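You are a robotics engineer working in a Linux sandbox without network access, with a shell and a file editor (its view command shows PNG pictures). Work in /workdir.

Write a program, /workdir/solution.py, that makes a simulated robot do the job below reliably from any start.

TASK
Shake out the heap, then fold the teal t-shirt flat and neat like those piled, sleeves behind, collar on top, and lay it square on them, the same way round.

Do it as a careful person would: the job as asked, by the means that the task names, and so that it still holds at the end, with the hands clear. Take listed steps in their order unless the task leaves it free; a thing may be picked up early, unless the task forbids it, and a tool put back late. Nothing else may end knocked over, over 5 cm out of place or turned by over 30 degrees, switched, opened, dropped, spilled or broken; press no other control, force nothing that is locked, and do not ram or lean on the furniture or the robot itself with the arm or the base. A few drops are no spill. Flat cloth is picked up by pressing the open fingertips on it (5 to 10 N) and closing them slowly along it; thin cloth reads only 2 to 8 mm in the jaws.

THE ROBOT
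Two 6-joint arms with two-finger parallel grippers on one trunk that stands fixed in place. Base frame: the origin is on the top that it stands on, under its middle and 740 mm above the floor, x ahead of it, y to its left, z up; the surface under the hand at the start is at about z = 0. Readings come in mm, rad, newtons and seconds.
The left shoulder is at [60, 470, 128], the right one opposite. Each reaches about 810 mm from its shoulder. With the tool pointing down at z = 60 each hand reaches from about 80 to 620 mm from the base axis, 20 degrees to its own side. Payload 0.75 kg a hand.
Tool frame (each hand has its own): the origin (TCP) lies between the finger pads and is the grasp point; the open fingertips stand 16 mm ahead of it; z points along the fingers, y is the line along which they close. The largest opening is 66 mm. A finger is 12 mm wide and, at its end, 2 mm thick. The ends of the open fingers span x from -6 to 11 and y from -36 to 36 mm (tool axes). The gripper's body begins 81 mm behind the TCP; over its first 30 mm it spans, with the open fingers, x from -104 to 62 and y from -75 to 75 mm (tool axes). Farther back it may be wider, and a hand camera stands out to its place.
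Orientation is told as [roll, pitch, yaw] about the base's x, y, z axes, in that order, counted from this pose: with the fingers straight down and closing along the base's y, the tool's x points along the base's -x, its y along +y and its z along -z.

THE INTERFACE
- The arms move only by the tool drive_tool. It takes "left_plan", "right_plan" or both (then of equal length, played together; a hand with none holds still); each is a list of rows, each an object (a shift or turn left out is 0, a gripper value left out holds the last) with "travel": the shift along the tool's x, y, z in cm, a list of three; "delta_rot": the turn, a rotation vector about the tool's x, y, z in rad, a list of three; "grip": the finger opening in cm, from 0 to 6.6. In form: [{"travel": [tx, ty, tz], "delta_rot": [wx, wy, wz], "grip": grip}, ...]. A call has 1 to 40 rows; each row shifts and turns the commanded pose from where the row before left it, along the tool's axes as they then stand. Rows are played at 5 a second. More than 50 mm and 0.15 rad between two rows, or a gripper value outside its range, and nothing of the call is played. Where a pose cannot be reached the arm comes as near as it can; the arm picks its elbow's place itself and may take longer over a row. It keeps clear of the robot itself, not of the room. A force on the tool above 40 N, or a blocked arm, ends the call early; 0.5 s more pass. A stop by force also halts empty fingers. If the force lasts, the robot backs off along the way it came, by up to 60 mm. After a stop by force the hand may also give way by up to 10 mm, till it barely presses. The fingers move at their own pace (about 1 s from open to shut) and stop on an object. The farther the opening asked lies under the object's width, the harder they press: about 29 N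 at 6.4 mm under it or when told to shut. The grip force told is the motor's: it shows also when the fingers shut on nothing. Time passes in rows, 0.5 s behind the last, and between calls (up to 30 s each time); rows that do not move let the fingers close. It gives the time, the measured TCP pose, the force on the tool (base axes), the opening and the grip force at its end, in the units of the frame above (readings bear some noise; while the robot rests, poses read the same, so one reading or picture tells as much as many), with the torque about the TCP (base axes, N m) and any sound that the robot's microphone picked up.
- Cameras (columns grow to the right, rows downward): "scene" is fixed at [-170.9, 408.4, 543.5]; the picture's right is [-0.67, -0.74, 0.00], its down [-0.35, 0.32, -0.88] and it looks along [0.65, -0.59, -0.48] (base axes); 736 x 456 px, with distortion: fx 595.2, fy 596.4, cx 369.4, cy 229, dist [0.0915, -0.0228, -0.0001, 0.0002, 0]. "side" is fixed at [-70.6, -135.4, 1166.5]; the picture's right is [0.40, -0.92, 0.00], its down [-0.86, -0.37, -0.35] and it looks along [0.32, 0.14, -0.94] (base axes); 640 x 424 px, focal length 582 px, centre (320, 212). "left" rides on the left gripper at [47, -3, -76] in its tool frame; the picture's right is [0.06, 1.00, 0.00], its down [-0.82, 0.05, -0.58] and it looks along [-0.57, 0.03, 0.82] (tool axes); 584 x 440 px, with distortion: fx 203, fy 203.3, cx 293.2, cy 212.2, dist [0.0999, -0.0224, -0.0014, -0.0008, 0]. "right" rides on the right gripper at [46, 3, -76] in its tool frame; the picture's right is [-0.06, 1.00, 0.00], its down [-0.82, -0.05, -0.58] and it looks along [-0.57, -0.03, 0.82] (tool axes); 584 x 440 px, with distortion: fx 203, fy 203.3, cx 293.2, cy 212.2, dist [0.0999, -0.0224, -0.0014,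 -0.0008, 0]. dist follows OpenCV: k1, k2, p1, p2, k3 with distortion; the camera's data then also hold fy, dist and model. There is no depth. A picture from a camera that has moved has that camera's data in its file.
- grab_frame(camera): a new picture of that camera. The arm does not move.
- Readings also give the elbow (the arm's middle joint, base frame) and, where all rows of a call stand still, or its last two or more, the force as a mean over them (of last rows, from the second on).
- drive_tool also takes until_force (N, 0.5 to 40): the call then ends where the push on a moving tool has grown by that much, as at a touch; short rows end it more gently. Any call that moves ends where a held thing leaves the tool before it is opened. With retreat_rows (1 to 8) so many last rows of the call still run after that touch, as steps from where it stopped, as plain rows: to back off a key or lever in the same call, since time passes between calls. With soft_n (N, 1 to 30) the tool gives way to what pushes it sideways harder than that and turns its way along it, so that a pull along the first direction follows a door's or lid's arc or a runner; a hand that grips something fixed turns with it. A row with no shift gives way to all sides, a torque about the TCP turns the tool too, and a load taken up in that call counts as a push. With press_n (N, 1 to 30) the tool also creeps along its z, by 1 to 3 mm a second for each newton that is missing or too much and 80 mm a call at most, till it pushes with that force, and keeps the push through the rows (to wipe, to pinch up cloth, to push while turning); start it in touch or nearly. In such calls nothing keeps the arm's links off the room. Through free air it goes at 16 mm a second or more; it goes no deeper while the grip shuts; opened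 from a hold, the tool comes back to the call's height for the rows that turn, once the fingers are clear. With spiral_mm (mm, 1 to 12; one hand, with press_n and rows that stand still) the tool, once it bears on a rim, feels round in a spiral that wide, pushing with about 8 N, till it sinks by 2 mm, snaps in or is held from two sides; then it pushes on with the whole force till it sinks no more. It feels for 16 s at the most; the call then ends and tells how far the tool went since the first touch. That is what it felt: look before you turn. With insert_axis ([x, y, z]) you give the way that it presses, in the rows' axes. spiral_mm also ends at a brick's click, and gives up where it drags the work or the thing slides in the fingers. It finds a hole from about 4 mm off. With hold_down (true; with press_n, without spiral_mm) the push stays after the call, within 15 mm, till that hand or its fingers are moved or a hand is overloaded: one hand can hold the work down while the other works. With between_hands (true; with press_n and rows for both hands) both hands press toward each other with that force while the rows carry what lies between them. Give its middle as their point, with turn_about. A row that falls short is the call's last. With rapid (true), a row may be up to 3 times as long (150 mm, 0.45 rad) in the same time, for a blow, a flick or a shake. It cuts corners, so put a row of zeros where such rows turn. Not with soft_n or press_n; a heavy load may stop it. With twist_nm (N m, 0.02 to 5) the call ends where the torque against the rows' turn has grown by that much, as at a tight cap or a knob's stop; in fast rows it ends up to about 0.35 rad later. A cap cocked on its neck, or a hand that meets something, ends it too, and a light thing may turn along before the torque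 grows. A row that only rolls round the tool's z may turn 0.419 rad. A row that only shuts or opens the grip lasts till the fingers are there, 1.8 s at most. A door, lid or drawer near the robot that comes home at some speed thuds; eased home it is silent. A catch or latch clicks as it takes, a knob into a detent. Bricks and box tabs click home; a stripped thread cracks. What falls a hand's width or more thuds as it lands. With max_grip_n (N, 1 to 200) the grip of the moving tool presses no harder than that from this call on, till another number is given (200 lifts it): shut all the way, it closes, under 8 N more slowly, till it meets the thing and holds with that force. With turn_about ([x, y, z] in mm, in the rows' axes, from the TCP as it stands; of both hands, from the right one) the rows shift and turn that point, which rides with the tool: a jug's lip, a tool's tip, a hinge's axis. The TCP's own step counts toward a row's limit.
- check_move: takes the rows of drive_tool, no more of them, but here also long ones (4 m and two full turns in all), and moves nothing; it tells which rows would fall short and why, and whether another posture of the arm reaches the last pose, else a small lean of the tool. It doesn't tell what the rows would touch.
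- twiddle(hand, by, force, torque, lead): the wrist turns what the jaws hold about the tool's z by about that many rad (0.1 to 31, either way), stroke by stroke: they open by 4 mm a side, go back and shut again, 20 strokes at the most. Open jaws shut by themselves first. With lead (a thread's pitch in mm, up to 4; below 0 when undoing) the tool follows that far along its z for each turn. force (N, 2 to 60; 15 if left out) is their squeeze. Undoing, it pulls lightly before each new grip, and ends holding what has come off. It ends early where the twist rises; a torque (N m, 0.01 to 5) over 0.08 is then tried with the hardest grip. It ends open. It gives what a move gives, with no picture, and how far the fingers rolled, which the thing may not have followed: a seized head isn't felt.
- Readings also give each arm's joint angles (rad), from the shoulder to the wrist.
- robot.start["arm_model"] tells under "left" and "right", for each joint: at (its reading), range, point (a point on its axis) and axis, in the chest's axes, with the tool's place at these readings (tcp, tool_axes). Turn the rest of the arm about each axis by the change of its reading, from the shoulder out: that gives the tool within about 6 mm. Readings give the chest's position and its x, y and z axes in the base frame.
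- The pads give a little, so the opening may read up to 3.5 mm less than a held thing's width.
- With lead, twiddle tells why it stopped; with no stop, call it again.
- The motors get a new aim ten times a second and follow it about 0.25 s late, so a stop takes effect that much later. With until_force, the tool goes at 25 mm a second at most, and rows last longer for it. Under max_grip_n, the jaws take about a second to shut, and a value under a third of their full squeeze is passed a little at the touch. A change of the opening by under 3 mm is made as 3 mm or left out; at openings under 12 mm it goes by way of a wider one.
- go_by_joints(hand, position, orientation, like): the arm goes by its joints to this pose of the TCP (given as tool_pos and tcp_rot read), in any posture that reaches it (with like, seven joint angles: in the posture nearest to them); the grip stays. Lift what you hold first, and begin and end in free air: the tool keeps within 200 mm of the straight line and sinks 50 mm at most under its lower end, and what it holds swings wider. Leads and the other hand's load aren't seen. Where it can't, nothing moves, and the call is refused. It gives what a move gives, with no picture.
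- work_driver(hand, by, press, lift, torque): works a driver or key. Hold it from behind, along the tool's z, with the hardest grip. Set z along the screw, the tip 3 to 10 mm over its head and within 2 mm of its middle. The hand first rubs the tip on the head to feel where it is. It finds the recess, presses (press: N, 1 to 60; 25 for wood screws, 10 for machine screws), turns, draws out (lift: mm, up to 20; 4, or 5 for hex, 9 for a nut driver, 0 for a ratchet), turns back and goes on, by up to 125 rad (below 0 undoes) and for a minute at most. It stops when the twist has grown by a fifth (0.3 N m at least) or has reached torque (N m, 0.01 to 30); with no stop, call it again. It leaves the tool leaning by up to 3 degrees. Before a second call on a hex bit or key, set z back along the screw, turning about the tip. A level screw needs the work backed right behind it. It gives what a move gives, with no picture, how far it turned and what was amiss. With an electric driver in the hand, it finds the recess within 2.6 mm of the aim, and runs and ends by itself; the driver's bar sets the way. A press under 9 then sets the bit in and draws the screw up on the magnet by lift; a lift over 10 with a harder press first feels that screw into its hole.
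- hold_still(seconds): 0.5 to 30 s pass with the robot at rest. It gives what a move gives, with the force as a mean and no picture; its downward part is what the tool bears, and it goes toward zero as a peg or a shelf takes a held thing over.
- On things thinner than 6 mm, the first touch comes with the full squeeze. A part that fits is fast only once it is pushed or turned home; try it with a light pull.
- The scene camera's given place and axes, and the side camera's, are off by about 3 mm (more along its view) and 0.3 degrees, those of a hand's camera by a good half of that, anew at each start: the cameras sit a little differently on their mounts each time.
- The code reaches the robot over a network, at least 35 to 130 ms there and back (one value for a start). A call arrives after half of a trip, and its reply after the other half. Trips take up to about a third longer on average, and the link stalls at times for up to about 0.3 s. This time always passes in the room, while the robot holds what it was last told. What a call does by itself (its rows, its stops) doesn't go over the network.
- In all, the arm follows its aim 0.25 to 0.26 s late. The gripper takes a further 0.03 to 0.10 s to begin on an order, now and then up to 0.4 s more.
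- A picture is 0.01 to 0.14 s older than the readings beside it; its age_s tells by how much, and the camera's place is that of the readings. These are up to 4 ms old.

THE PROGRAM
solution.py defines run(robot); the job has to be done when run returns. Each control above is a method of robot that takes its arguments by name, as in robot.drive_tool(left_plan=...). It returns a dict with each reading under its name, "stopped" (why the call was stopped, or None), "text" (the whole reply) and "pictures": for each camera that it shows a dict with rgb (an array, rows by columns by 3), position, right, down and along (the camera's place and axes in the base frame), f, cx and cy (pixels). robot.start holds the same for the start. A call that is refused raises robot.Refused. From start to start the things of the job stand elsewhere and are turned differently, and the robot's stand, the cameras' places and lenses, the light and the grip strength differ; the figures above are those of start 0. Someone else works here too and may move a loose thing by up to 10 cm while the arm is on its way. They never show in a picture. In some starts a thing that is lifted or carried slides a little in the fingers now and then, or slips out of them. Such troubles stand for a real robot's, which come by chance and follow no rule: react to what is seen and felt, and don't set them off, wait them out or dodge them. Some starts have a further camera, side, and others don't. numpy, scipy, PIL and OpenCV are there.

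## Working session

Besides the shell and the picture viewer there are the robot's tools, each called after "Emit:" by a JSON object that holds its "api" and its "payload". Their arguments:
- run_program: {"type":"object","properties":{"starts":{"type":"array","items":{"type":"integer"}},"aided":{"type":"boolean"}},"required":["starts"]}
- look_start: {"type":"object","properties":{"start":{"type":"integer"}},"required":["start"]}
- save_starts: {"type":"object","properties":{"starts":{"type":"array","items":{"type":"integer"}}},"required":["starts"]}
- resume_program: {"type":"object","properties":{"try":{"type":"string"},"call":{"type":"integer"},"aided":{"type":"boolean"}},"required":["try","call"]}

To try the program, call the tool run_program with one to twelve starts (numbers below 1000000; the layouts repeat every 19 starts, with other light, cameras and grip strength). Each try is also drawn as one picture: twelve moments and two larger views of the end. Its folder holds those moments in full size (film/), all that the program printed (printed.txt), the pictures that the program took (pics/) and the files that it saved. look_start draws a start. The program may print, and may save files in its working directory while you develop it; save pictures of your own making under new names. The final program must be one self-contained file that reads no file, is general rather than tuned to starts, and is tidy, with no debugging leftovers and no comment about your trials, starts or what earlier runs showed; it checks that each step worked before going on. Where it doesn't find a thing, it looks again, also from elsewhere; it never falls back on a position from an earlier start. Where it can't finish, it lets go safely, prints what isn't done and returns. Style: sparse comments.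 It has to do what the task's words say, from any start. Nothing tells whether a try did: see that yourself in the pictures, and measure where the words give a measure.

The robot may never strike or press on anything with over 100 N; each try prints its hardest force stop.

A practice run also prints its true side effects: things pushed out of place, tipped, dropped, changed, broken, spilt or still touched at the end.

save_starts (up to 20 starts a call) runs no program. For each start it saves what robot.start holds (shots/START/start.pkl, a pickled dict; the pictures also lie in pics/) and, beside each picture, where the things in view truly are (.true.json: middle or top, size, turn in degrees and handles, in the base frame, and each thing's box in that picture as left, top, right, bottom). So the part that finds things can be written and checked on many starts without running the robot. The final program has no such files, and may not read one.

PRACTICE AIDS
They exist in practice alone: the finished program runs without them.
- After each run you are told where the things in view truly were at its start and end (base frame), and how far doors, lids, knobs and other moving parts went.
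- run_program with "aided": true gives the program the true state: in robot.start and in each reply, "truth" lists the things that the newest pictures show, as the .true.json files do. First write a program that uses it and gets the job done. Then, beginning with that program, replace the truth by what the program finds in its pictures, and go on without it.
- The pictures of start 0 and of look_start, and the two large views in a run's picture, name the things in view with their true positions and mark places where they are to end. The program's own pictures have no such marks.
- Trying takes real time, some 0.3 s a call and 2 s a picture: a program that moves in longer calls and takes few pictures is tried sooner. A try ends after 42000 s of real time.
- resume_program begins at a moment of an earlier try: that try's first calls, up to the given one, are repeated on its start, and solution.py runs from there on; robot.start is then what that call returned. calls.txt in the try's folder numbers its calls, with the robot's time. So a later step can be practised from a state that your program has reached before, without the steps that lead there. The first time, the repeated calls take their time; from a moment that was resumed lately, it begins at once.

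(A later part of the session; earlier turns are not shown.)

```bash
cd /workdir && cat src/shapes.py && cat src/dbg.py
```

```text
# Half of the spread shirt's outline: distance from the hem, distance from the middle line.
HALF_SHIRT = np.array([(0, 0), (2, 157), (253, 159), (254, 196), (330, 237), (388, 158), (416, 100), (434, 51), (423, 0)])
SHIRT_LENGTH = 434.0
SIDE_ROWS = np.r_[30:236:6, 290:330:4]
CHEST_ROWS = np.r_[270:380:4]


def trace(corners, step=12.0):
    return np.concatenate([np.linspace(a, b, int(norm(b - a) / step) + 1, endpoint=False)
                           for a, b in zip(corners[:-1], corners[1:])])


SHIRT_OUTLINE = trace(np.r_[HALF_SHIRT, HALF_SHIRT[-2::-1] * [1, -1]].astype(float))
BODY_OUTLINE = SHIRT_OUTLINE[(SHIRT_OUTLINE[:, 0] < 240) | (SHIRT_OUTLINE[:, 0] > 395)]


def grid(along, across, count=(8, 12)):
    return np.stack(np.meshgrid(np.linspace(*along, count[0]), np.linspace(*across, count[1])), -1).reshape(-1, 2)


class Frame:
    """Axes on the table. For the shirt they start at the hem's middle and point to the collar and to the left."""

    def __init__(self, origin, angle):
        self.origin, self.angle = np.asarray(origin, float), float(angle)
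        self.along = heading(angle)
        self.across = perp(self.along)

    def place(self, coords):
        return self.origin + np.asarray(coords, float) @ np.array([self.along, self.across])

    def coords(self, points):
        return (points - self.origin) @ np.array([self.along, self.across]).T


def fit_outline(depth, outline, guesses):
    """The frame that lays outline best on the edge of a shape, and its cost."""
    fits = [least_squares(lambda x: sample(depth, Frame(x[:2], x[2]).place(outline)), [*guess.origin, guess.angle],
                          loss="cauchy", f_scale=5, x_scale=(1, 1, 0.005), max_nfev=40)
            for guess in guesses]
    best = min(fits, key=lambda fit: fit.cost)
    return Frame(best.x[:2], wrap(best.x[2])), best.cost / len(outline)


def extreme(points, direction, band=4.0):
    """The middle of a shape's farthest tip in that direction."""
    reach = points @ unit(direction)
    tip = points[reach.argmax()]
    return points[(reach > reach.max() - band) & (np.linalg.norm(points - tip, axis=1) < 25)].mean(0)


def borders(coords, low, high):
    """The median right and left border of a shape between two distances along its frame."""
    rows = [coords[(coords[:, 0] >= s) & (coords[:, 0] < s + 6), 1] for s in np.arange(low, high, 6)]
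    ends = [(row.min(), row.max()) for row in rows if len(row)]
    if not ends:
        raise Setback("the cloth is not where it should be")
    return np.median(ends, axis=0)


def edges(sight, frame, side, rows):
    """At these distances along frame, how far to that side the cloth gives way to bare table; nan where it is hidden."""
    across = np.arange(24.0, 290.0, CELL)
    lines = frame.place(np.stack(np.meshgrid(rows, side * across, indexing="ij"), -1))
    teal, wood = (sample(mask.astype(np.float32), lines) > 0.5 for mask in (sight.teal, sight.wood))
    index, bare = np.arange(len(across)), wood.argmax(1)
    last = (teal * index * (index < bare[:, None])).max(1)
    return np.where((last > 0) & (bare - last < 7), across[last] + CELL / 2, np.nan)


def median_seen(values, otherwise):
    seen = values[np.isfinite(values)]
    return np.median(seen) if len(seen) > 2 else otherwise


def follow(sight, frame, side, before):
    """The frame, moved with the cloth's edge on that side, which lay so far out at SIDE_ROWS."""
    slide = side * (edges(sight, frame, side, SIDE_ROWS) - before)
    seen = abs(slide) < 45
    middle, swing = least_squares(lambda x: np.r_[x[0] + x[1] * (SIDE_ROWS[seen] / 180 - 1) - slide[seen], 0.3 * x],
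                                  (0, 0), loss="soft_l1", f_scale=3).x
    return Frame(frame.place((0, middle - swing)), frame.angle + swing / 180)


def fit_hem(sight):
    """The frame in which the cloth ends most like the shirt's hem, and the misfit in mm."""
    outline = trace(np.array([(110, 154), (0, 154), (0, -154), (110, -154)], float))
    inside, outside = grid((25, 130), (-125, 125)), grid((15, 60), (-190, 190), (4, 2))
    found = []
    for angle in np.arange(0, 2 * np.pi, np.pi / 12):
        coords = Frame((0, 0), angle).coords(sight.points)
        low = np.percentile(coords[:, 0], 1.5)
        end = coords[coords[:, 0] < low + 90, 1]
        guess = Frame(Frame((0, 0), angle).place((low, (end.min() + end.max()) / 2)), angle)
        frame, _ = fit_outline(sight.depth, outline, [guess])
        misfit = (np.minimum(abs(sample(sight.depth, frame.place(outline))), 30).mean()
                  + 40 * (sample(sight.depth, frame.place(inside)) < 0).mean()
                  + 10 * (sample(sight.depth, frame.place(outside)) > 0).mean())
        found.append((frame, misfit))
    return min(found, key=lambda hem: hem[1])


def straight_edge(sight):
    """The frame of the straight edge between two corners that is most like the hem, and how unlike it is."""
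    contours = cv2.findContours(sight.cloth.astype(np.uint8), cv2.RETR_EXTERNAL, cv2.CHAIN_APPROX_NONE)[0]
    rim = places(max(contours, key=len)[::-1, 0])
    behind, ahead = (np.arctan2(*(np.roll(rim, shift, 0) - rim).T[::-1]) for shift in (22, -22))
    angles = (ahead - behind) % (2 * np.pi)
    corners = np.flatnonzero((angles < 2.2) & (angles == ndimage.minimum_filter1d(angles, 21, mode="wrap")))
    found = [(None, np.inf)]
    for i in corners:
        for j in corners:
            width = norm(rim[j] - rim[i])
            if 250 < width < 345:
                frame = Frame((rim[i] + rim[j]) / 2, bearing(perp(rim[i] - rim[j])))
                between = frame.coords(rim[np.arange(i, j + len(rim) * (j < i)) % len(rim)])
                bare = sample(sight.depth, frame.place(grid((25, 90), (-100, 100)))) < 0
                found.append((frame, abs(width - 305) / 4 + abs(between[:, 0]).mean()
                              + 6 * abs(angles[[i, j]] - 1.5).sum() + 30 * bare.mean()))
    return min(found, key=lambda edge: edge[1])


class Pile(Frame):
    """The pile: its axes start at its middle and point from the collars to the fold."""

    def __init__(self, origin, angle, length=222.0, width=180.0, height=42.0):
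        super().__init__(origin, angle)
        self.length, self.width, self.height = length, width, height
        self.flower, self.flower_area = self.place((45, 0)), 0.0

    def crease(self):
        """How far from the middle line a side is creased; the folds widen a little as they settle."""
        return self.width / 2 - 8

    def corners(self):
        return np.array([at(self.place((s * self.length / 2, v * self.width / 2)), z)
                         for s in (1, -1) for v in (1, -1) for z in (0, self.height)])

    def gap(self, balls):
        offsets = np.c_[abs(self.coords(balls[:, :2])), balls[:, 2]] - (self.length / 2, self.width / 2, self.height + 6)
        return float((np.linalg.norm(np.maximum(offsets, 0), axis=1) - balls[:, 3]).min())

    def footprint(self):
        return hull(self.corners()[:, :2])


def flowers(view, height):
    """The middles of the whole flower prints that view shows, taken to lie at that height."""
    plan = view.plan(height, 2.5)
    return [MAP_XY[patch].mean(0) for patch in patches(prints(plan, is_teal(plan)), 2200)]


def flower_area(views, flower):
    """How much of the flower print at that point shows; pleats make it less."""
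    plans = (view.plan(flower[2], 2.5) for view in views)
    areas = [area(prints(plan, is_teal(plan)) & near(flower, 70)) for plan in plans]
    return np.median([size for size in areas if size > 0.7 * max(areas)] or 0.0)


def locate_flower(views, guess, radius=70.0):
    """The point nearest to the lines of sight to the flower at about guess, or None if no view shows it."""
    matrix, target, seen = np.diag([0, 0, 2e-3]), np.array([0, 0, 2e-3 * guess[2]]), False
    for view in views:
        for place in flowers(view, guess[2]):
            if norm(place - guess[:2]) < radius:
                ray = unit(at(place, guess[2]) - view.position)
                across = np.eye(3) - np.outer(ray, ray)
                matrix, target, seen = matrix + across, target + across @ view.position, True
    return np.linalg.solve(matrix, target) if seen else None


def fit_pile(views, flower):
    """The pile under that flower, and how ill its outline fits."""
    sight = Sight(views, 0.7 * flower[2])
    depth = depth_inside(sight.teal & near(flower, 200))
    outline = trace(np.array([(-105, 90), (111, 90), (111, -90), (-105, -90), (-105, 90)], float))
    guesses = [Frame(flower[:2] - 45 * heading(angle), angle) for angle in np.arange(0, 2 * np.pi, np.pi / 12)]
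    guesses.sort(key=lambda guess: np.minimum(abs(sample(depth, guess.place(outline))), 20).mean())
    frame, cost = fit_outline(depth, outline, guesses[:1])
    coords = frame.coords(MAP_XY[depth > 0])
    coords = coords[(abs(coords) < (135, 110)).all(1)]
    if area(depth > 0) < 20000 or cost > 40:
        return None, 40 + cost
    right, left = borders(coords, -80, 80)
    front, back = borders(coords[:, ::-1], -66, 66)
    front = min(front, *(borders(coords[:, ::-1], v - 9, v + 9)[0] for v in (-52, 52)))
    pile = Pile(frame.place(((front + back) / 2, (left + right) / 2)), frame.angle, back - front, left - right, flower[2])
    pile.flower, pile.flower_area = flower[:2], flower_area(views, flower)
    return pile, cost


def table_top(views):
    """The table on the map: the hull of what most views show as wood around the robot."""
    votes = np.zeros(MAP_X.shape)
    for view in views:
        plan = view.plan(0.0, 1.5)
        votes += 1.5 * view.is_wood(plan, 0.62) - (~view.is_wood(plan) & ~is_teal(plan) & (plan.max(-1) > 60))
    wood = morph(morph(votes > 0, cv2.MORPH_CLOSE, 6), cv2.MORPH_OPEN, 16)
    parts = [part for part in patches(wood, 10000) if area(part & near((80, 0), 300)) > 5000]
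    if not parts:
        raise Setback("the table is not seen")
    return hull(MAP_XY[np.any(parts, axis=0)])


import time, pickle, traceback, functools
T0=time.time();N=[0]
np.set_printoptions(precision=1,suppress=True,linewidth=250)
def log(*a):
    with open('log.txt','a') as f: print(*a,file=f)
def _fmt(x):
    if isinstance(x,Pile): return f'Pile({x.origin},{np.degrees(x.angle):.1f},{x.length:.0f}x{x.width:.0f}x{x.height:.0f},fl {x.flower})'
    if isinstance(x,Frame): return f'Frame({x.origin},{np.degrees(x.angle):.1f})'
    if isinstance(x,Grasp): return f'G({x.place},{np.degrees(bearing(x.closing)):.0f},sp {x.spin:.1f})'
    if isinstance(x,Arm): return x.name
    if isinstance(x,dict): return '{'+', '.join(f'{_fmt(k)}:{_fmt(v)}' for k,v in x.items())+'}'
    if isinstance(x,(list,tuple)): return '['+', '.join(_fmt(v) for v in x[:4])+']' if not(len(x) and isinstance(x[0],View)) else f'{len(x)} views'
    if isinstance(x,float): return f'{x:.2f}'
    return str(x) if not isinstance(x,Sight) else f'Sight({area(x.cloth):.0f},white {area(x.white&x.cloth):.0f})'
def _pack(views): return [dict(v.__dict__,rgb=cv2.imencode('.jpg',v.rgb[...,::-1],[1,97,cv2.IMWRITE_JPEG_SAMPLING_FACTOR,cv2.IMWRITE_JPEG_SAMPLING_FACTOR_444])[1]) for v in views]
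def dump(tag,views,job,**k):
    N[0]+=1;log('  dump',N[0],tag,'calls',CALLS[0])
    pickle.dump(dict(views=_pack(views),pile=job.pile and job.pile.__dict__,station=job.station and job.station.__dict__,**k),open(f'{N[0]:02d}_{tag}.pkl','wb'))
def save_state(job):
    pickle.dump(dict(arms=[(a.errors,a.mount) for a in job.arms],atlas=[x.astype(np.float16) for x in job.eyes.atlas],table=job.table>0,pile=job.pile.__dict__,station=job.station.__dict__),open('state.pkl','wb'))
def _wrap(cls,name,after=None):
    f=getattr(cls,name)
    @functools.wraps(f)
    def g(self,*a,**k):
        log(f'> {name} call {CALLS[0]}',_fmt(a)[:230]) if name not in('plan_grasps','find_hem','shirt_frame') else 0
        try: r=f(self,*a,**k)
        except Setback as e:
            if not getattr(e,'said',0): log('  SETBACK',name,e);e.said=1
            raise
        if r is not None: log(f'< {name}',_fmt(r)[:230])
        if after: after(self,r)
        return r
    setattr(cls,name,g)
def _surveyed(j,r):
    log('pile',_fmt(j.pile),'station',_fmt(j.station),*[(np.degrees(a.errors[:6]),a.errors[6:]) for a in j.arms]);dump('survey',j.sight.views,j,height=4.);save_state(j)
_wrap(Job,'survey',_surveyed)
_wrap(Job,'observe',lambda j,r:dump('look',r.views,j,height=r.height))
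_wrap(Job,'view_closely',lambda j,r:dump('close',r,j,height=30.))
_wrap(Job,'crease_excess',lambda j,r:dump('hold',LAST[0].views,j,height=7.))
for _n in 'both_can_stack smooth find_pile hem_corners spread pull_out lay_from find_hem lay_flat turn_over shirt_frame carry_over fold_hem fold_sleeve tuck packet_frame review faults take_off fold_side fold_sides strip_frame sleeves_out fold_half stack recover pinch plan_grasps'.split(): _wrap(Job,_n)
_si=Sight.__init__
def _si2(self,views,height,pile=None,*a): _si(self,views,height,pile,*a);LAST[:]=[self]
LAST=[]
Sight.__init__=_si2
_reg=register
def register(*a,**k):
    r=_reg(*a,**k);REG.append(f'{len(r[1])}({norm(r[0][:3])*1000:.0f},{norm(r[0][3:]):.1f})' if r else '-');return r
REG=[];CALLS=[0]
class Spy:
    def __init__(s,r): s.r=r;s.start=r.start;s.Refused=r.Refused;s.job=None
    def grab_frame(s,**k): CALLS[0]+=1;return s.r.grab_frame(**k)
    def go_by_joints(s,**k): CALLS[0]+=1;log('  BYJOINTS',k);r=s.r.go_by_joints(**k);log(r['text']);return r
    def __getattr__(s,n): return getattr(s.r,n)
    def drive_tool(s,**k):
        CALLS[0]+=1;r=s.r.drive_tool(**k);s.last=r
        odd=[l for l in r['text'].split('\n') if not l.startswith(('time','left_','right_','chest','left joints','right joints','stops so'))]
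        if odd: log('  TEXT',CALLS[0],len(next(iter(k.values()))),'rows',*odd)
        return r
_go=Mover.go
def _go2(self,paths,*a,**k):
    if REG: log('  reg',*REG);REG.clear()
    try: return _go(self,paths,*a,**k)
    finally:
        r=self.reply
        log(f"  go {CALLS[0]} t{r['time']:.0f} real {time.time()-T0:.0f} {(r['stopped'] or '')[:90]}",*[f"| {a.name[0]} {a.tip.round()} e {(a.true_tip()-a.tip).round()} F {a.force.round()} o {a.opening}" for a in paths])
Mover.go=_go2
def print(*a,file=None,_p=print):
    if file: _p(*a,file=file)
    else: _p(*a);log('PRINT',*a)
_run=run
def run(robot):
    import os;log('cwd',os.getcwd())
    try: (globals().get('experiment') or _run)(Spy(robot))
    except Exception: log(traceback.format_exc());raise

_ff=Job.faults
def _faults(self):
    n=len(ALLV);r=_ff(self);dump('final',ALLV[n:],self,height=50.);ALLV.clear();return r
Job.faults=_faults
ALLV=[];_lk=Eyes.look
def _look(self,*a,**k):
    r=_lk(self,*a,**k);ALLV.extend(r);return r
Eyes.look=_look
_ei=Eyes.__init__
def _ei2(self,m):
    _ei(self,m)
    import os
    if os.getcwd().split('start')[-1] in NOSIDE: self.overhead=[];log('NO SIDE CAMERA')
Eyes.__init__=_ei2
NOSIDE=['88','87']
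_pr=print
def print(*a,file=None):
    if a and isinstance(a[0],(ValueError,IndexError)): log(traceback.format_exc())
    _pr(*a,file=file)


def resumed(robot,run):
    s0=pickle.load(open('/workdir/shots/0/start.pkl','rb'));st=pickle.load(open(f'/workdir/runs/{run}/state.pkl','rb'))
    r=robot.hold_still(seconds=0.5)
    robot.start=dict(s0,**{k:v for k,v in r.items() if k!='pictures'})
    j=Job(robot)
    for a,(e,m) in zip(j.arms,st['arms']):
        a.errors,a.mount=e,m;a.adopt(a.true_tip(),a.reading[1])
    j.eyes.atlas=tuple(x.astype(np.float32) for x in st['atlas']);j.table=depth_inside(st['table'])
    j.pile=object.__new__(Pile);j.pile.__dict__.update(st['pile']);j.station=Frame(st['station']['origin'],st['station']['angle'])
    return j
def peek(j,tag,cams):
    N[0]+=1
    for c in cams: cv2.imwrite(f'p{N[0]:02d}_{tag}_{c}.jpg',j.mover.robot.grab_frame(camera=c)['pictures'][c]['rgb'][...,::-1])
def watch(j,arm,place,target,lean=.5):
    d=np.asarray(target,float)-np.asarray(place[:2],float)
    j.mover.travel({arm:dict(tip=np.array(place,float),yaw=arm.azimuth(place)+wrap(bearing(d)-arm.azimuth(place)),lean=unit(d)*lean,grip=OPEN)})
def final(j):
    c=j.pile.origin;a=j.arm_for(c)
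    dump('final',[v for back,swing in ((130,.3),(20,-.25)) for v in j.eyes.look(c,[a],250.,back,swing)],j,height=50.)
STACKINGS=2;ROUNDS=16
import os
_n=os.getcwd().split('start')[-1]
if _n.isdigit() and int(_n) in (76,80,85,88,92,96): SLEEVE_END=329
```

```bash
cd /workdir && cat src/motion.py && cat src/vision.py
```

```text
import re

import cv2
import numpy as np
from scipy import ndimage
from scipy.optimize import least_squares, minimize
from scipy.spatial.transform import Rotation as Rot

FINGERS_DOWN = np.diag([-1.0, 1.0, -1.0])
TIP = 16.0
OPEN = 66.0
UPRIGHT = np.zeros(2)
# Balls that cover a hand: x, y, z from the fingertips in tool axes, and radius.
HAND_BALLS = np.array([[0, 0, -10, 10], [0, 0, -55, 27], [0, 0, -118, 38], [0, 47, -96, 25], [0, -47, -96, 25],
                       [-80, 0, -127, 28], [44, 0, -106, 22], [0, 0, -170, 35], [0, 0, -216, 34]], float)
MAST_BALLS = np.array([[0, 0, 15, 54], [0, 0, 70, 35]] + [[15 - 0.27 * z, 0, z, 24] for z in range(110, 700, 30)])
BASE_BALLS = np.array([[0, 0, 25, 125], [0, 0, 63, 99], [-137, 0, 39, 85]])


class Setback(Exception):
    """A step did not work."""


class NoWay(Setback):
    """A move was not begun, as the arms cannot make it safely."""


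class Spoilt(Setback):
    """The folds are not neat, and the shirt has to be spread anew."""


class Unseen(Spoilt):
    """The shirt does not show on the table."""


def norm(v):
    return float(np.linalg.norm(v))


def unit(v):
    return np.asarray(v, float) / max(norm(v), 1e-9)


def heading(angle):
    return np.array([np.cos(angle), np.sin(angle)])


def bearing(v):
    return float(np.arctan2(v[1], v[0]))


def wrap(angle):
    return (angle + np.pi) % (2 * np.pi) - np.pi


def perp(v):
    return np.array([-v[1], v[0]])


def at(xy, z):
    return np.array([xy[0], xy[1], z], float)


def turn(vector):
    return cv2.Rodrigues(np.asarray(vector, float))[0]


def turn_between(a, b):
    return Rot.from_matrix(a.T @ b).as_rotvec()


def tool_axes(yaw, lean):
    """Fingers down, turned by yaw, then swung toward the level vector lean by its length."""
    return turn([lean[1], -lean[0], 0.0]) @ turn([0.0, 0.0, yaw]) @ FINGERS_DOWN


def gap(a, b):
    return float((np.linalg.norm(a[:, None, :3] - b[:, :3], axis=-1) - a[:, None, 3] - b[:, 3]).min())


class Arm:
    """One arm's geometry, calibration and aim. Places are those of the fingertips."""

    def __init__(self, name, start):
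        self.name = name
        model = start["arm_model"][name]
        points = np.array(model["point"])
        self.shoulder = points[1] + start["chest position"]
        self.side = np.sign(self.shoulder[1])
        self.upper = norm(points[3] - points[1])
        self.fore = norm(points[5] - points[3])
        self.hand = norm(model["tcp"] - points[5]) + TIP
        self.fixed = np.r_[MAST_BALLS, BASE_BALLS + [*self.shoulder[:2], 0, 0]]
        self.home = at(self.shoulder + [230, -60 * self.side, 0], 300)
        self.posture = list(start[name + "_joint angles"])
        self.errors = np.zeros(9)
        self.mount = np.zeros(6)
        self.note(start)
        self.stop()
        self.grip = self.opening if self.opening > 15 else 0.0

    def note(self, reply):
        axes = Rot.from_euler("xyz", reply[self.name + "_tcp_rot"]).as_matrix() @ FINGERS_DOWN
        self.reading = (reply[self.name + "_tool_pos"] + TIP * axes[:, 2], axes)
        self.opening = reply[self.name + "_opening"]
        self.force = np.array(reply[self.name + "_wrist_force"])

    def adopt(self, tip, axes):
        self.tip = tip
        self.lean = unit(axes[:2, 2]) * np.arccos(np.clip(-axes[2, 2], -1, 1))
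        rest = tool_axes(0.0, self.lean).T @ axes
        middle = self.azimuth(tip)
        self.yaw = middle + wrap(np.arctan2(rest[0, 1], rest[0, 0]) - middle)

    def stop(self):
        """Aim at where the hand stands."""
        self.command = self.reading
        self.adopt(self.true_tip(), self.reading[1])

    def holds(self):
        return self.grip == 0 and 0.7 < self.opening < 30

    def azimuth(self, place):
        return bearing(np.asarray(place)[:2] - self.shoulder[:2])

    def distance(self, place):
        return norm(np.asarray(place)[:2] - self.shoulder[:2])

    def elbow_and_wrist(self, tip, axes):
        d = tip - self.hand * axes[:, 2] - self.shoulder
        span = norm(d)
        bend = np.arccos(np.clip((self.upper**2 + span**2 - self.fore**2) / (2 * self.upper * span), -1, 1))
        rise = np.arctan2(norm(d[:2]), d[2]) - bend
        return self.shoulder + at(unit(d[:2]) * np.sin(rise), np.cos(rise)) * self.upper, self.shoulder + d

    def balls(self, tip, axes):
        elbow, wrist = self.elbow_and_wrist(tip, axes)
        forearm = np.c_[np.linspace(wrist, elbow, 7)[1:], np.full(6, 30.0)]
        return np.r_[np.c_[tip + HAND_BALLS[:, :3] @ axes.T, HAND_BALLS[:, 3]], forearm]

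    def joints(self, tip, axes):
        elbow, wrist = self.elbow_and_wrist(tip, axes)
        across, along = at(perp(heading(self.azimuth(wrist))), 0.0), unit(wrist - elbow)
        return [(np.array([0.0, 0.0, 1.0]), self.shoulder), (across, self.shoulder), (across, elbow),
                (along, wrist), (unit(np.cross(along, axes[:, 2])), wrist), (axes[:, 2], wrist)]

    def correction(self, joints, errors):
        """The rigid motion from where the hand is read to where it truly is."""
        rotation, shift = np.eye(3), errors[6:9].copy()
        for (axis, point), error in zip(joints, errors):
            step = turn(axis * error)
            shift += rotation @ (point - step @ point)
            rotation = rotation @ step
        return rotation, shift

    def true_tip(self):
        rotation, shift = self.correction(self.joints(*self.reading), self.errors)
        return rotation @ self.reading[0] + shift

    def strain(self, tip, axes):
        """Above zero where the pose is out of comfortable reach."""
        elbow, wrist = self.elbow_and_wrist(tip, axes)
        span = norm(wrist - self.shoulder)
        bend = np.arccos(np.clip(unit(wrist - elbow) @ axes[:, 2], -1, 1))
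        return max((span - (self.upper + self.fore - 18)) / 100, bend - 2.05)

    def reach(self, height):
        """How far from the shoulder the fingertips get at that height, with the hand stretched out."""
        return np.sqrt((self.upper + self.fore + self.hand - 30)**2 - (height - self.shoulder[2])**2)

    def axes_for(self, tip, yaw, lean):
        """The tool's axes, rolled back where the wrist would meet its stop."""
        axes = self.leaning_axes(tip, yaw, lean)
        offset = yaw - self.azimuth(tip)
        if abs(offset) < 1.8:
            return axes
        elbow, wrist = self.elbow_and_wrist(tip, axes)
        hinge = np.cross(unit(wrist - elbow), axes[:, 2])
        roll = offset + wrap(np.arctan2(-hinge @ axes[:, 0], hinge @ axes[:, 1]) - offset)
        return axes @ turn([0, 0, (roll - np.clip(roll, -2.88, 2.88)) * np.clip(4 * norm(hinge) - 1, 0, 1)])

    def leaning_axes(self, tip, yaw, lean):
        """The tool's axes, leaning further from the shoulder where tip is otherwise out of reach."""
        if self.strain(tip, tool_axes(yaw, lean)) <= 0:
            return tool_axes(yaw, lean)
        out = heading(self.azimuth(tip))
        straight = out * np.arctan2(self.distance(tip), self.shoulder[2] - tip[2])

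        def leaning(share):
            return tool_axes(yaw, lean + share * (straight - lean))

        high = next((share for share in np.arange(1, 17) / 16 if self.strain(tip, leaning(share)) <= 0), 1.0)
        low = high - 1 / 16
        for _ in range(6):
            mid = (low + high) / 2
            low, high = (mid, high) if self.strain(tip, leaning(mid)) > 0 else (low, mid)
        return leaning(high)

    def pose(self):
        return self.tip, self.axes_for(self.tip, self.yaw, self.lean)

    def command_for(self, tip, axes):
        rotation, shift = self.correction(self.joints(tip, axes), self.errors)
        return rotation.T @ (tip - shift), rotation.T @ axes

    def mast_gap(self, tip, axes, opening):
        """How far the fingertips stay from the zone round the mast's foot that the robot keeps them out of."""
        tip, axes = self.command_for(tip, axes)
        return min(norm((tip + axes @ (x, y * opening / 2, 0))[:2]) for x in (-6, 6) for y in (-1, 1)) - 68

    def route(self, tip, **end):
        """Steps to tip that swerve round the mast and the arm's own base."""
        count = max(1, int(norm(tip - self.tip) / 90))
        steps = []
        for t in np.arange(1, count + 1) / count:
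            place = self.tip + t * (tip - self.tip)
            for centre in (np.zeros(2), self.shoulder[:2]):
                first, last = (min(200.0, norm(p[:2] - centre)) for p in (self.tip, tip))
                radius = min(200.0, first + 300 * t, last + 300 * (1 - t))
                place[:2] = centre + unit(place[:2] - centre) * max(radius, norm(place[:2] - centre))
            steps.append({"tip": place, **{k: getattr(self, k) + t * (v - getattr(self, k)) for k, v in end.items()}})
        return steps

    def leg(self, step, count):
        """Rows from the present aim to that of step, the poses on the way, and the state after them."""
        tip, yaw = np.asarray(step.get("tip", self.tip), float), step.get("yaw", self.yaw)
        lean, grip = np.asarray(step.get("lean", self.lean), float), step.get("grip", self.grip)
        last_tip, last_axes = self.command
        first_tip, first_axes = self.command_for(*self.pose())
        lag, twist = last_tip - first_tip, turn_between(first_axes, last_axes)
        rows, poses = [], []
        for t in np.arange(1, count + 1) / count:
            place = self.tip + t * (tip - self.tip)
            poses.append((place, self.axes_for(place, self.yaw + t * (yaw - self.yaw), self.lean + t * (lean - self.lean))))
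            place, axes = self.command_for(*poses[-1])
            place, axes = place + (1 - t) * lag, axes @ turn((1 - t) * twist)
            travel = place - last_tip - TIP * (axes[:, 2] - last_axes[:, 2])
            rows.append({"travel": (last_axes.T @ travel / 10).tolist(),
                         "delta_rot": turn_between(last_axes, axes).tolist(),
                         "grip": float(np.clip(grip, 0, OPEN)) / 10})
            last_tip, last_axes = place, axes
        return rows, poses, (tip, yaw, lean, grip, (last_tip, last_axes))

    def state(self):
        return self.tip, self.yaw, self.lean, self.grip, self.command

    def restore(self, state):
        self.tip, self.yaw, self.lean, self.grip, self.command = state


class Mover:
    def __init__(self, robot):
        self.robot = robot
        self.arms = (Arm("left", robot.start), Arm("right", robot.start))
        self.reply = robot.start

    def call(self, control, **arguments):
        try:
            self.reply = control(**arguments)
        except self.robot.Refused as refusal:
            for arm in self.arms:
                arm.stop()
            raise Setback(refusal) from None
        for arm in self.arms:
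            arm.note(self.reply)

    def clearance(self, poses):
        """The least gap between the arms at these poses, and from them to the rest of the robot."""
        balls = [arm.balls(*pose) for arm, pose in poses.items()]
        gaps = [gap(b, arm.fixed) for b, arm in zip(balls, poses)]
        return min(gaps + [gap(*balls)] if len(balls) == 2 else gaps)

    def rows_for(self, paths, speed, rapid):
        most_travel, most_turn = (148.0, 0.44) if rapid else (49.5, 0.148)
        plans, aims = {arm: [] for arm in paths}, []
        standing = {arm: arm.pose() for arm in self.arms}
        least = min(0.0, self.clearance(standing) - 3)
        for k in range(max(map(len, paths.values()))):
            steps = {arm: path[k] if k < len(path) else {} for arm, path in paths.items()}
            count = 1
            for arm, step in steps.items():
                way = norm(step.get("tip", arm.tip) - arm.tip)
                count = max(count, step.get("rows", 1), int(np.ceil(5 * way / step.get("speed", speed))))
            while True:
                legs = {arm: arm.leg(step, count) for arm, step in steps.items()}
                excess = max(max(norm(row["delta_rot"]) / most_turn, 10 * norm(row["travel"]) / most_travel)
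                             for leg in legs.values() for row in leg[0])
                if excess <= 1:
                    break
                if count > 120:
                    raise NoWay("no smooth way for the arm")
                count = max(count + 1, int(count * min(excess, 3)))
            for i in range(count):
                if self.clearance({**standing, **{arm: leg[1][i] for arm, leg in legs.items()}}) < least:
                    raise NoWay("an arm would touch the robot")
            for arm, (rows, _, state) in legs.items():
                plans[arm] += rows
                arm.restore(state)
            aims += [(k, {arm: dict(zip(("tip", "yaw", "lean", "grip"), arm.state())) for arm in paths})] * count
        return plans, aims

    def allows(self, paths):
        """Whether the arms would keep clear on these paths, were they at their first steps."""
        before = [arm.state() for arm in self.arms]
        for arm, path in paths.items():
            arm.tip, arm.yaw, arm.lean = (path[0][key] for key in ("tip", "yaw", "lean"))
            arm.command = arm.command_for(*arm.pose())
        try:
            return bool(self.rows_for(paths, 240.0, False))
        except NoWay:
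            return False
        finally:
            for arm, state in zip(self.arms, before):
                arm.restore(state)

    def go(self, paths, speed=240.0, **options):
        """Play paths together. A path is a list of steps: dicts of tip, yaw, lean, grip, rows and speed."""
        before = [arm.state() for arm in self.arms]
        try:
            plans, aims = self.rows_for(paths, speed, options.get("rapid"))
        except NoWay:
            for arm, state in zip(self.arms, before):
                arm.restore(state)
            raise
        size = int(np.ceil(len(aims) / np.ceil(len(aims) / 40)))
        for first in range(0, len(aims), size):
            self.call(self.robot.drive_tool, **options,
                      **{arm.name + "_plan": rows[first:first + size] for arm, rows in plans.items()})
            short = re.search("out of reach.*", self.reply["text"])
            why = self.reply["stopped"] or short and short[0]
            if not why:
                continue
            row = re.search(r"row (\d+)", why)
            k, aim = aims[min(first + (int(row[1]) - 1 if row else 0), len(aims) - 1)]
            for arm in paths:
                arm.stop()
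                arm.grip = aim[arm]["grip"]
            rest = {arm: [aim[arm]] + path[k + 1:] for arm, path in paths.items()}
            # Cloth that only settles in the jaws stops a move too.
            if "left the tool" in why and all(arm.holds() for arm in paths if arm.grip == 0):
                return self.go(rest, speed, **options)
            if not self.reply["stopped"]:
                if any(len(path) > 1 for path in rest.values()):
                    return self.go({arm: [{**path[0], **(path[1:] or [{}])[0]}] + path[2:] for arm, path in rest.items()},
< truncated lines 345-384 >
...CELL), indexing="ij")
MAP_XY = np.stack([MAP_X, MAP_Y], -1)
WOOD = np.array([170.0, 131.0, 75.0])


def cells(points):
    """Map column and row of places on the table."""
    points = np.asarray(points, float)
    return np.stack([MAP_Y[0, 0] - points[..., 1], MAP_X[0, 0] - points[..., 0]], -1) / CELL


def places(pixels):
    pixels = np.asarray(pixels, float)
    return np.stack([MAP_X[0, 0] - CELL * pixels[..., 1], MAP_Y[0, 0] - CELL * pixels[..., 0]], -1)


def sample(field, points):
    u, v = np.moveaxis(cells(points), -1, 0)
    return ndimage.map_coordinates(field, [np.ravel(v), np.ravel(u)], output=float, order=1,
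                                   mode="nearest").reshape(np.shape(u))


def morph(mask, operation, radius):
    size = 2 * int(round(radius / CELL)) + 1
    disc = cv2.getStructuringElement(cv2.MORPH_ELLIPSE, (size, size))
    return cv2.morphologyEx(mask.astype(np.uint8), operation, disc) > 0


def area(mask):
    return float(mask.sum()) * CELL**2


def patches(mask, least):
    """The connected parts of mask that have at least that area, largest first."""
    labels, _ = ndimage.label(mask)
    sizes = np.bincount(labels.ravel())[1:] * CELL**2
    return [labels == k + 1 for k in np.argsort(-sizes) if sizes[k] >= least]


def hull(points):
    mask = np.zeros(MAP_X.shape, np.uint8)
    cv2.fillConvexPoly(mask, cv2.convexHull(np.round(cells(points)).astype(np.int32)), 1)
    return mask > 0


def depth_inside(mask):
    """The distance to mask's edge, below zero outside."""
    inside, outside = (cv2.distanceTransform(m.astype(np.uint8), cv2.DIST_L2, 0) for m in (mask, ~mask))
    return np.where(mask, inside - 0.5, 0.5 - outside) * CELL


def near(centre, radius):
    return np.hypot(MAP_X - centre[0], MAP_Y - centre[1]) < radius


def is_teal(rgb):
    r, g, b = np.moveaxis(rgb.astype(np.float32), -1, 0)
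    return (g - r > 0.09 * (g + r) + 4) & (b > 0.4 * g) & (b < 1.4 * g)


def warmth(rgb):
    r, g, b = np.moveaxis(rgb.astype(np.float32), -1, 0)
    return (r - b) * (r >= g)


def wood_colour(rgb):
    """The median colour of the warmest part of a picture, or None if it shows little wood."""
    pixels = rgb[::3, ::3].reshape(-1, 3).astype(float)
    pixels = pixels[(warmth(pixels) > 35) & (pixels.max(1) < 250)]
    if len(pixels) < 1500:
        return None
    share = warmth(pixels) / pixels[:, 0]
    return np.median(pixels[share >= np.median(share)], axis=0)


class View:
    """A picture with its camera's pose."""

    def __init__(self, picture, gains=1.0):
        self.rgb = np.clip(picture["rgb"] * gains, 0, 255).astype(np.uint8)
        self.position = np.array(picture["position"], float)
        self.axes = np.array([picture["right"], picture["down"], picture["along"]], float).T
        self.focal = np.array([picture["f"], picture.get("fy", picture["f"])], float)
        self.centre = np.array([picture["cx"], picture["cy"]], float)
        self.dist = picture.get("dist", [0.0] * 5)
        warm = warmth(self.rgb)
        self.wood_warmth = float(np.percentile(np.r_[warm[warm > 35], 100], 80))

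    def moved(self, rotation, shift, mount=np.zeros(6)):
        view = object.__new__(View)
        view.__dict__.update(self.__dict__)
        view.position = rotation @ (self.position + self.axes @ mount[3:]) + shift
        view.axes = rotation @ self.axes @ turn(mount[:3])
        return view

    def remounted(self, mount):
        return self.moved(np.eye(3), 0.0, mount)

    def project(self, points):
        d = (np.asarray(points, float) - self.position) @ self.axes
        depth = np.maximum(d[..., 2], 1e-3)
        x, y = d[..., 0] / depth, d[..., 1] / depth
        k1, k2, p1, p2, k3 = self.dist
        behind = x * x + y * y > 3.0
        r2 = np.minimum(x * x + y * y, 3.0)
        gain = 1 + r2 * (k1 + r2 * (k2 + r2 * k3))
        pixels = np.stack([x * gain + 2 * p1 * x * y + p2 * (r2 + 2 * x * x),
                           y * gain + 2 * p2 * x * y + p1 * (r2 + 2 * y * y)], -1) * self.focal + self.centre
        pixels[behind] = -99.0
        return pixels

    def plan(self, height=0.0, most_slant=1.6):
        """The picture laid on the map, true for things at that height. Black where unseen."""
        within = near(self.position, most_slant * (self.position[2] - height))
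        pixels = np.full(MAP_XY.shape, -99, np.float32)
        pixels[within] = self.project(np.pad(MAP_XY[within], ((0, 0), (0, 1)), constant_values=height))
        inside = ((pixels > 1) & (pixels < np.array(self.rgb.shape[1::-1]) - 2)).all(-1)
        return cv2.remap(self.rgb, pixels, None, cv2.INTER_LINEAR) * inside[..., None]

    def cast(self, points, height):
        """Where points appear on the plan for that height."""
        rays = np.asarray(points, float) - self.position
        return self.position[:2] + rays[..., :2] * (height - self.position[2]) / rays[..., 2:]

    def is_wood(self, plan, share=0.45):
        return warmth(plan) > share * self.wood_warmth


def grain(view, most_slant=1.6):
    """The fine pattern of the table top on the map, and where it is seen."""
    plan = view.plan(0.0, most_slant)
    wood = morph(view.is_wood(plan), cv2.MORPH_CLOSE, 10)
    weight = (morph(wood, cv2.MORPH_ERODE, 5) & ~morph(is_teal(plan), cv2.MORPH_DILATE, 12)).astype(np.float32)
    light = np.log(cv2.cvtColor(plan, cv2.COLOR_RGB2GRAY).astype(np.float32) + 5) * weight
    fine, coarse = (cv2.GaussianBlur(light, (0, 0), s) / (cv2.GaussianBlur(weight, (0, 0), s) + 1e-3) for s in (0.8, 5))
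    return (fine - coarse) * weight, weight


def grain_matches(reference, view, search, half=22):
    """Pixels of view and the places on the table that they show."""
    pattern, seen = grain(view)
    usable = np.minimum(*(cv2.blur(m, (2 * half + 1,) * 2) for m in (seen, reference[1]))) > 0.75
    edge = half + search
    here, there = [], []
    for v, u in np.argwhere(usable[edge:-edge:14, edge:-edge:14]) * 14 + edge:
        score = cv2.matchTemplate(reference[0][v - edge:v + edge + 1, u - edge:u + edge + 1],
                                  pattern[v - half:v + half + 1, u - half:u + half + 1], cv2.TM_CCOEFF_NORMED)
        j, i = np.unravel_index(score.argmax(), score.shape)
        if score[j, i] < 0.45 or min(i, j) == 0 or max(i, j) == 2 * search:
            continue
        s = score[j - 1:j + 2, i - 1:i + 2].astype(float)
        mixed = (s[0, 2] + s[2, 0] - s[0, 0] - s[2, 2]) / 4
        sharpness = np.array([[2 * s[1, 1] - s[1, 0] - s[1, 2], mixed], [mixed, 2 * s[1, 1] - s[0, 1] - s[2, 1]]])
        if np.linalg.eigvalsh(sharpness)[0] > 0.002:
            fraction = np.linalg.solve(sharpness, [(s[1, 2] - s[1, 0]) / 2, (s[2, 1] - s[0, 1]) / 2])
            here.append([u, v])
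            there.append([u + i - search, v + j - search] + np.clip(fraction, -1, 1))
    if len(here) < 12:
        return None
    here, there = (np.pad(places(p), ((0, 0), (0, 1))) for p in (here, there))
    return view.project(here), there


def register(reference, view, searches=(22, 8, 4), spread=(0.08, 20.0)):
    """The change of view's pose that lays its table pattern on the reference, with the matches."""
    mount, scale = np.zeros(6), np.repeat(spread, 3)
    for search in searches:
        found = grain_matches(reference, view.remounted(mount), search)
        if found is None:
            return None
        pixels, points = found
        for tolerance in (8, 3, 1.5) if search > 4 else (1,):
            mount = least_squares(lambda x: np.r_[(view.remounted(x).project(points) - pixels).ravel(), x / scale],
                                  mount, loss="cauchy", f_scale=tolerance, x_scale=scale).x
    good = np.linalg.norm(view.remounted(mount).project(points) - pixels, axis=1) < 2.0
    if good.sum() < 12 or good.mean() < 0.6:
        return None
    return mount, pixels[good], points[good]


def hand_view(arm, view, joints, errors, mount):
    return view.moved(*arm.correction(joints, errors), mount)


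def fit_arm(arm, samples):
    """Joint offsets and camera mount from pictures matched to the table."""
    spread = np.array([0.015, 0.008, 0.008, 0.05, 0.05, 0.05, 6, 6, 3, 0.004, 0.004, 0.004, 1.5, 1.5, 1.5])

    def misfit(x):
        parts = [(hand_view(arm, view, joints, x[:9], x[9:]).project(points) - pixels).ravel() / np.sqrt(len(pixels) / 6)
                 for view, joints, pixels, points in samples]
        return np.concatenate(parts + [x / spread])

    x = least_squares(misfit, np.r_[arm.errors, arm.mount], x_scale=spread, loss="soft_l1").x
    arm.errors, arm.mount = x[:9], x[9:]


class Sight:
    """What several views together show at one height: cloth is what one sees teal and none sees as table."""

    def __init__(self, views, height, pile=None, most_slant=1.3):
        self.views, self.height, self.pile = views, height, pile
        teal, self.wood, self.white = (np.zeros(MAP_X.shape, bool) for _ in range(3))
        self.seen = near((0, 0), 60)
        for view in views:
            plan = view.plan(height, most_slant)
            clear = ~morph(hull(view.cast(pile.corners(), height)), cv2.MORPH_DILATE, 5) if pile else True
            green = is_teal(plan)
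            print_ = prints(plan, green)
            teal |= (green | print_) & clear
            self.white |= print_ & clear
            for patch in patches(morph(view.is_wood(plan) & ~print_, cv2.MORPH_OPEN, 2), 1500):
                self.wood |= patch
            self.seen |= green | print_ | view.is_wood(plan, 0.2)
        self.seen |= self.wood
        self.teal = morph(ndimage.binary_fill_holes(teal & ~self.wood), cv2.MORPH_OPEN, 4)
        self.cloth = (patches(self.teal, 5000) or [np.zeros_like(teal)])[0]
        self.points = MAP_XY[self.cloth]
        self.depth = depth_inside(self.cloth)

    def inward(self, place, distance):
        """The point that lies so much deeper in the cloth than place."""
        ring = np.array([heading(angle) for angle in np.arange(8) * np.pi / 4])
        return place + distance * unit(sample(self.depth, place + 12 * ring) @ ring)


def prints(plan, teal):
    """Where a plan shows the flower print: white petals on the cloth and what they enclose."""
    bright = plan.min(-1) > 2.2 * np.median(np.r_[plan[teal].min(-1), 30]) + 15
    found = np.zeros_like(teal)
    labels, _ = ndimage.label(ndimage.binary_fill_holes(morph(teal, cv2.MORPH_CLOSE, 2)) & ~teal)
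    for k, box in enumerate(ndimage.find_objects(labels)):
        hole = labels[box] == k + 1
        if 200 < area(hole) < 12000 and bright[box][hole].mean() > 0.45:
            found[box] |= hole
    return found


class Eyes:
    """The cameras. Hand pictures are tied to one another by the grain of the table."""

    POSES = [(300, 260, 230, -0.9, -0.1, 0.2), (250, 170, 190, -2.0, 0.1, 0.2), (330, 160, 210, -2.3, -0.1, -0.25),
             (150, 190, 190, -1.2, -0.25, 0.1), (200, 160, 200, 0.0, -0.3, -0.3), (300, 230, 340, -0.6, 0.25, -0.1),
             (140, 300, 280, -1.9, -0.2, -0.3), (360, 400, 300, 0.0, 0.2, 0.0)]

    def __init__(self, mover):
        self.mover = mover
        self.overhead = ["side"] if "side" in mover.reply["pictures"] else []
        self.atlas = None
        self.casts = {}

    def grab(self, camera):
        """A new view, with the camera's colour cast taken out by the colour of the table."""
        picture = self.mover.robot.grab_frame(camera=camera)["pictures"][camera]
        colours = self.casts.setdefault(camera, [])
        colour = wood_colour(picture["rgb"])
        if colour is not None:
            colours.append(colour)
        return View(picture, WOOD / np.median(colours or [WOOD], axis=0))

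    def extend(self, view):
        pattern, seen = grain(view, 1.2)
        self.atlas = np.where(self.atlas[1] > 0, self.atlas[0], pattern), np.maximum(self.atlas[1], seen)

    def calibrate(self):
        """Measure how far each hand truly lies from its readings. Returns the views taken."""
        arms = self.mover.arms
        self.mover.go({arm: arm.route(at(arm.shoulder + [210, 30 * arm.side, 0], 300), yaw=0.3 * arm.side,
                                      lean=UPRIGHT, grip=OPEN) for arm in arms})
        fixed = [self.grab(camera) for camera in self.overhead + ["scene"]]
        self.atlas = grain(fixed[0], 2.5)
        shots = {arm: [] for arm in arms}
        for x, y, z, yaw, *lean in self.POSES:
            self.mover.go({arm: [dict(tip=np.array([x, y * arm.side, z]), yaw=yaw * arm.side,
                                      lean=np.multiply(lean, [1, arm.side])), {}] for arm in arms})
            for arm in arms:
                shots[arm].append((self.grab(arm.name), arm.joints(*arm.reading)))
        for _ in range(2):
            views = []
            for arm in arms:
                samples = []
                for view, joints in shots[arm]:
                    guess = hand_view(arm, view, joints, arm.errors, arm.mount)
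                    found = register(self.atlas, guess)
                    if found:
                        samples.append((view, joints, *found[1:]))
                        views.append(guess.remounted(found[0]))
                fit_arm(arm, samples)
            for view in views:
                self.extend(view)
        return fixed + (views or [hand_view(arm, *shot, arm.errors, arm.mount) for arm in arms for shot in shots[arm]])

    def from_hand(self, arm):
        view = hand_view(arm, self.grab(arm.name), arm.joints(*arm.reading), arm.errors, arm.mount)
        found = register(self.atlas, view, (8, 4), (0.01, 3.0))
        if found:
            view = view.remounted(found[0])
            self.extend(view)
        return view

    def glance(self, arms):
        return [self.from_hand(arm) for arm in arms] + [self.grab(camera) for camera in self.overhead]

    def perch(self, arm, centre, height, back, swing):
        """Steps to a pose from which the hand's camera looks down on centre."""
        angle = arm.azimuth(centre) + swing * arm.side
        radius = np.clip(arm.distance(centre) - back, 190, 430)
        place = arm.shoulder[:2] + radius * heading(angle)
        place = unit(place) * max(norm(place), 210)
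        tilt = np.arctan2(norm(centre - place) + 47, height + 92) - 0.15
        yaw = arm.azimuth(place) + wrap(bearing(centre - place) - arm.azimuth(place))
        rise = [dict(tip=at(arm.tip, 130))] if arm.tip[2] < 125 else []
        return rise, dict(tip=at(place, height), yaw=yaw, lean=unit(centre - place) * min(tilt, 0.6), grip=OPEN)

    def look(self, centre, arms=None, height=360.0, back=200.0, swing=0.0):
        arms = arms or self.mover.arms
        poses = {arm: self.perch(arm, np.asarray(centre, float), height, back, swing) for arm in arms}
        if any(rise for rise, _ in poses.values()):
            self.mover.go({arm: rise for arm, (rise, _) in poses.items() if rise})
        self.mover.travel({arm: pose for arm, (_, pose) in poses.items()})
        self.mover.settle(arms)
        return self.glance(arms)
```

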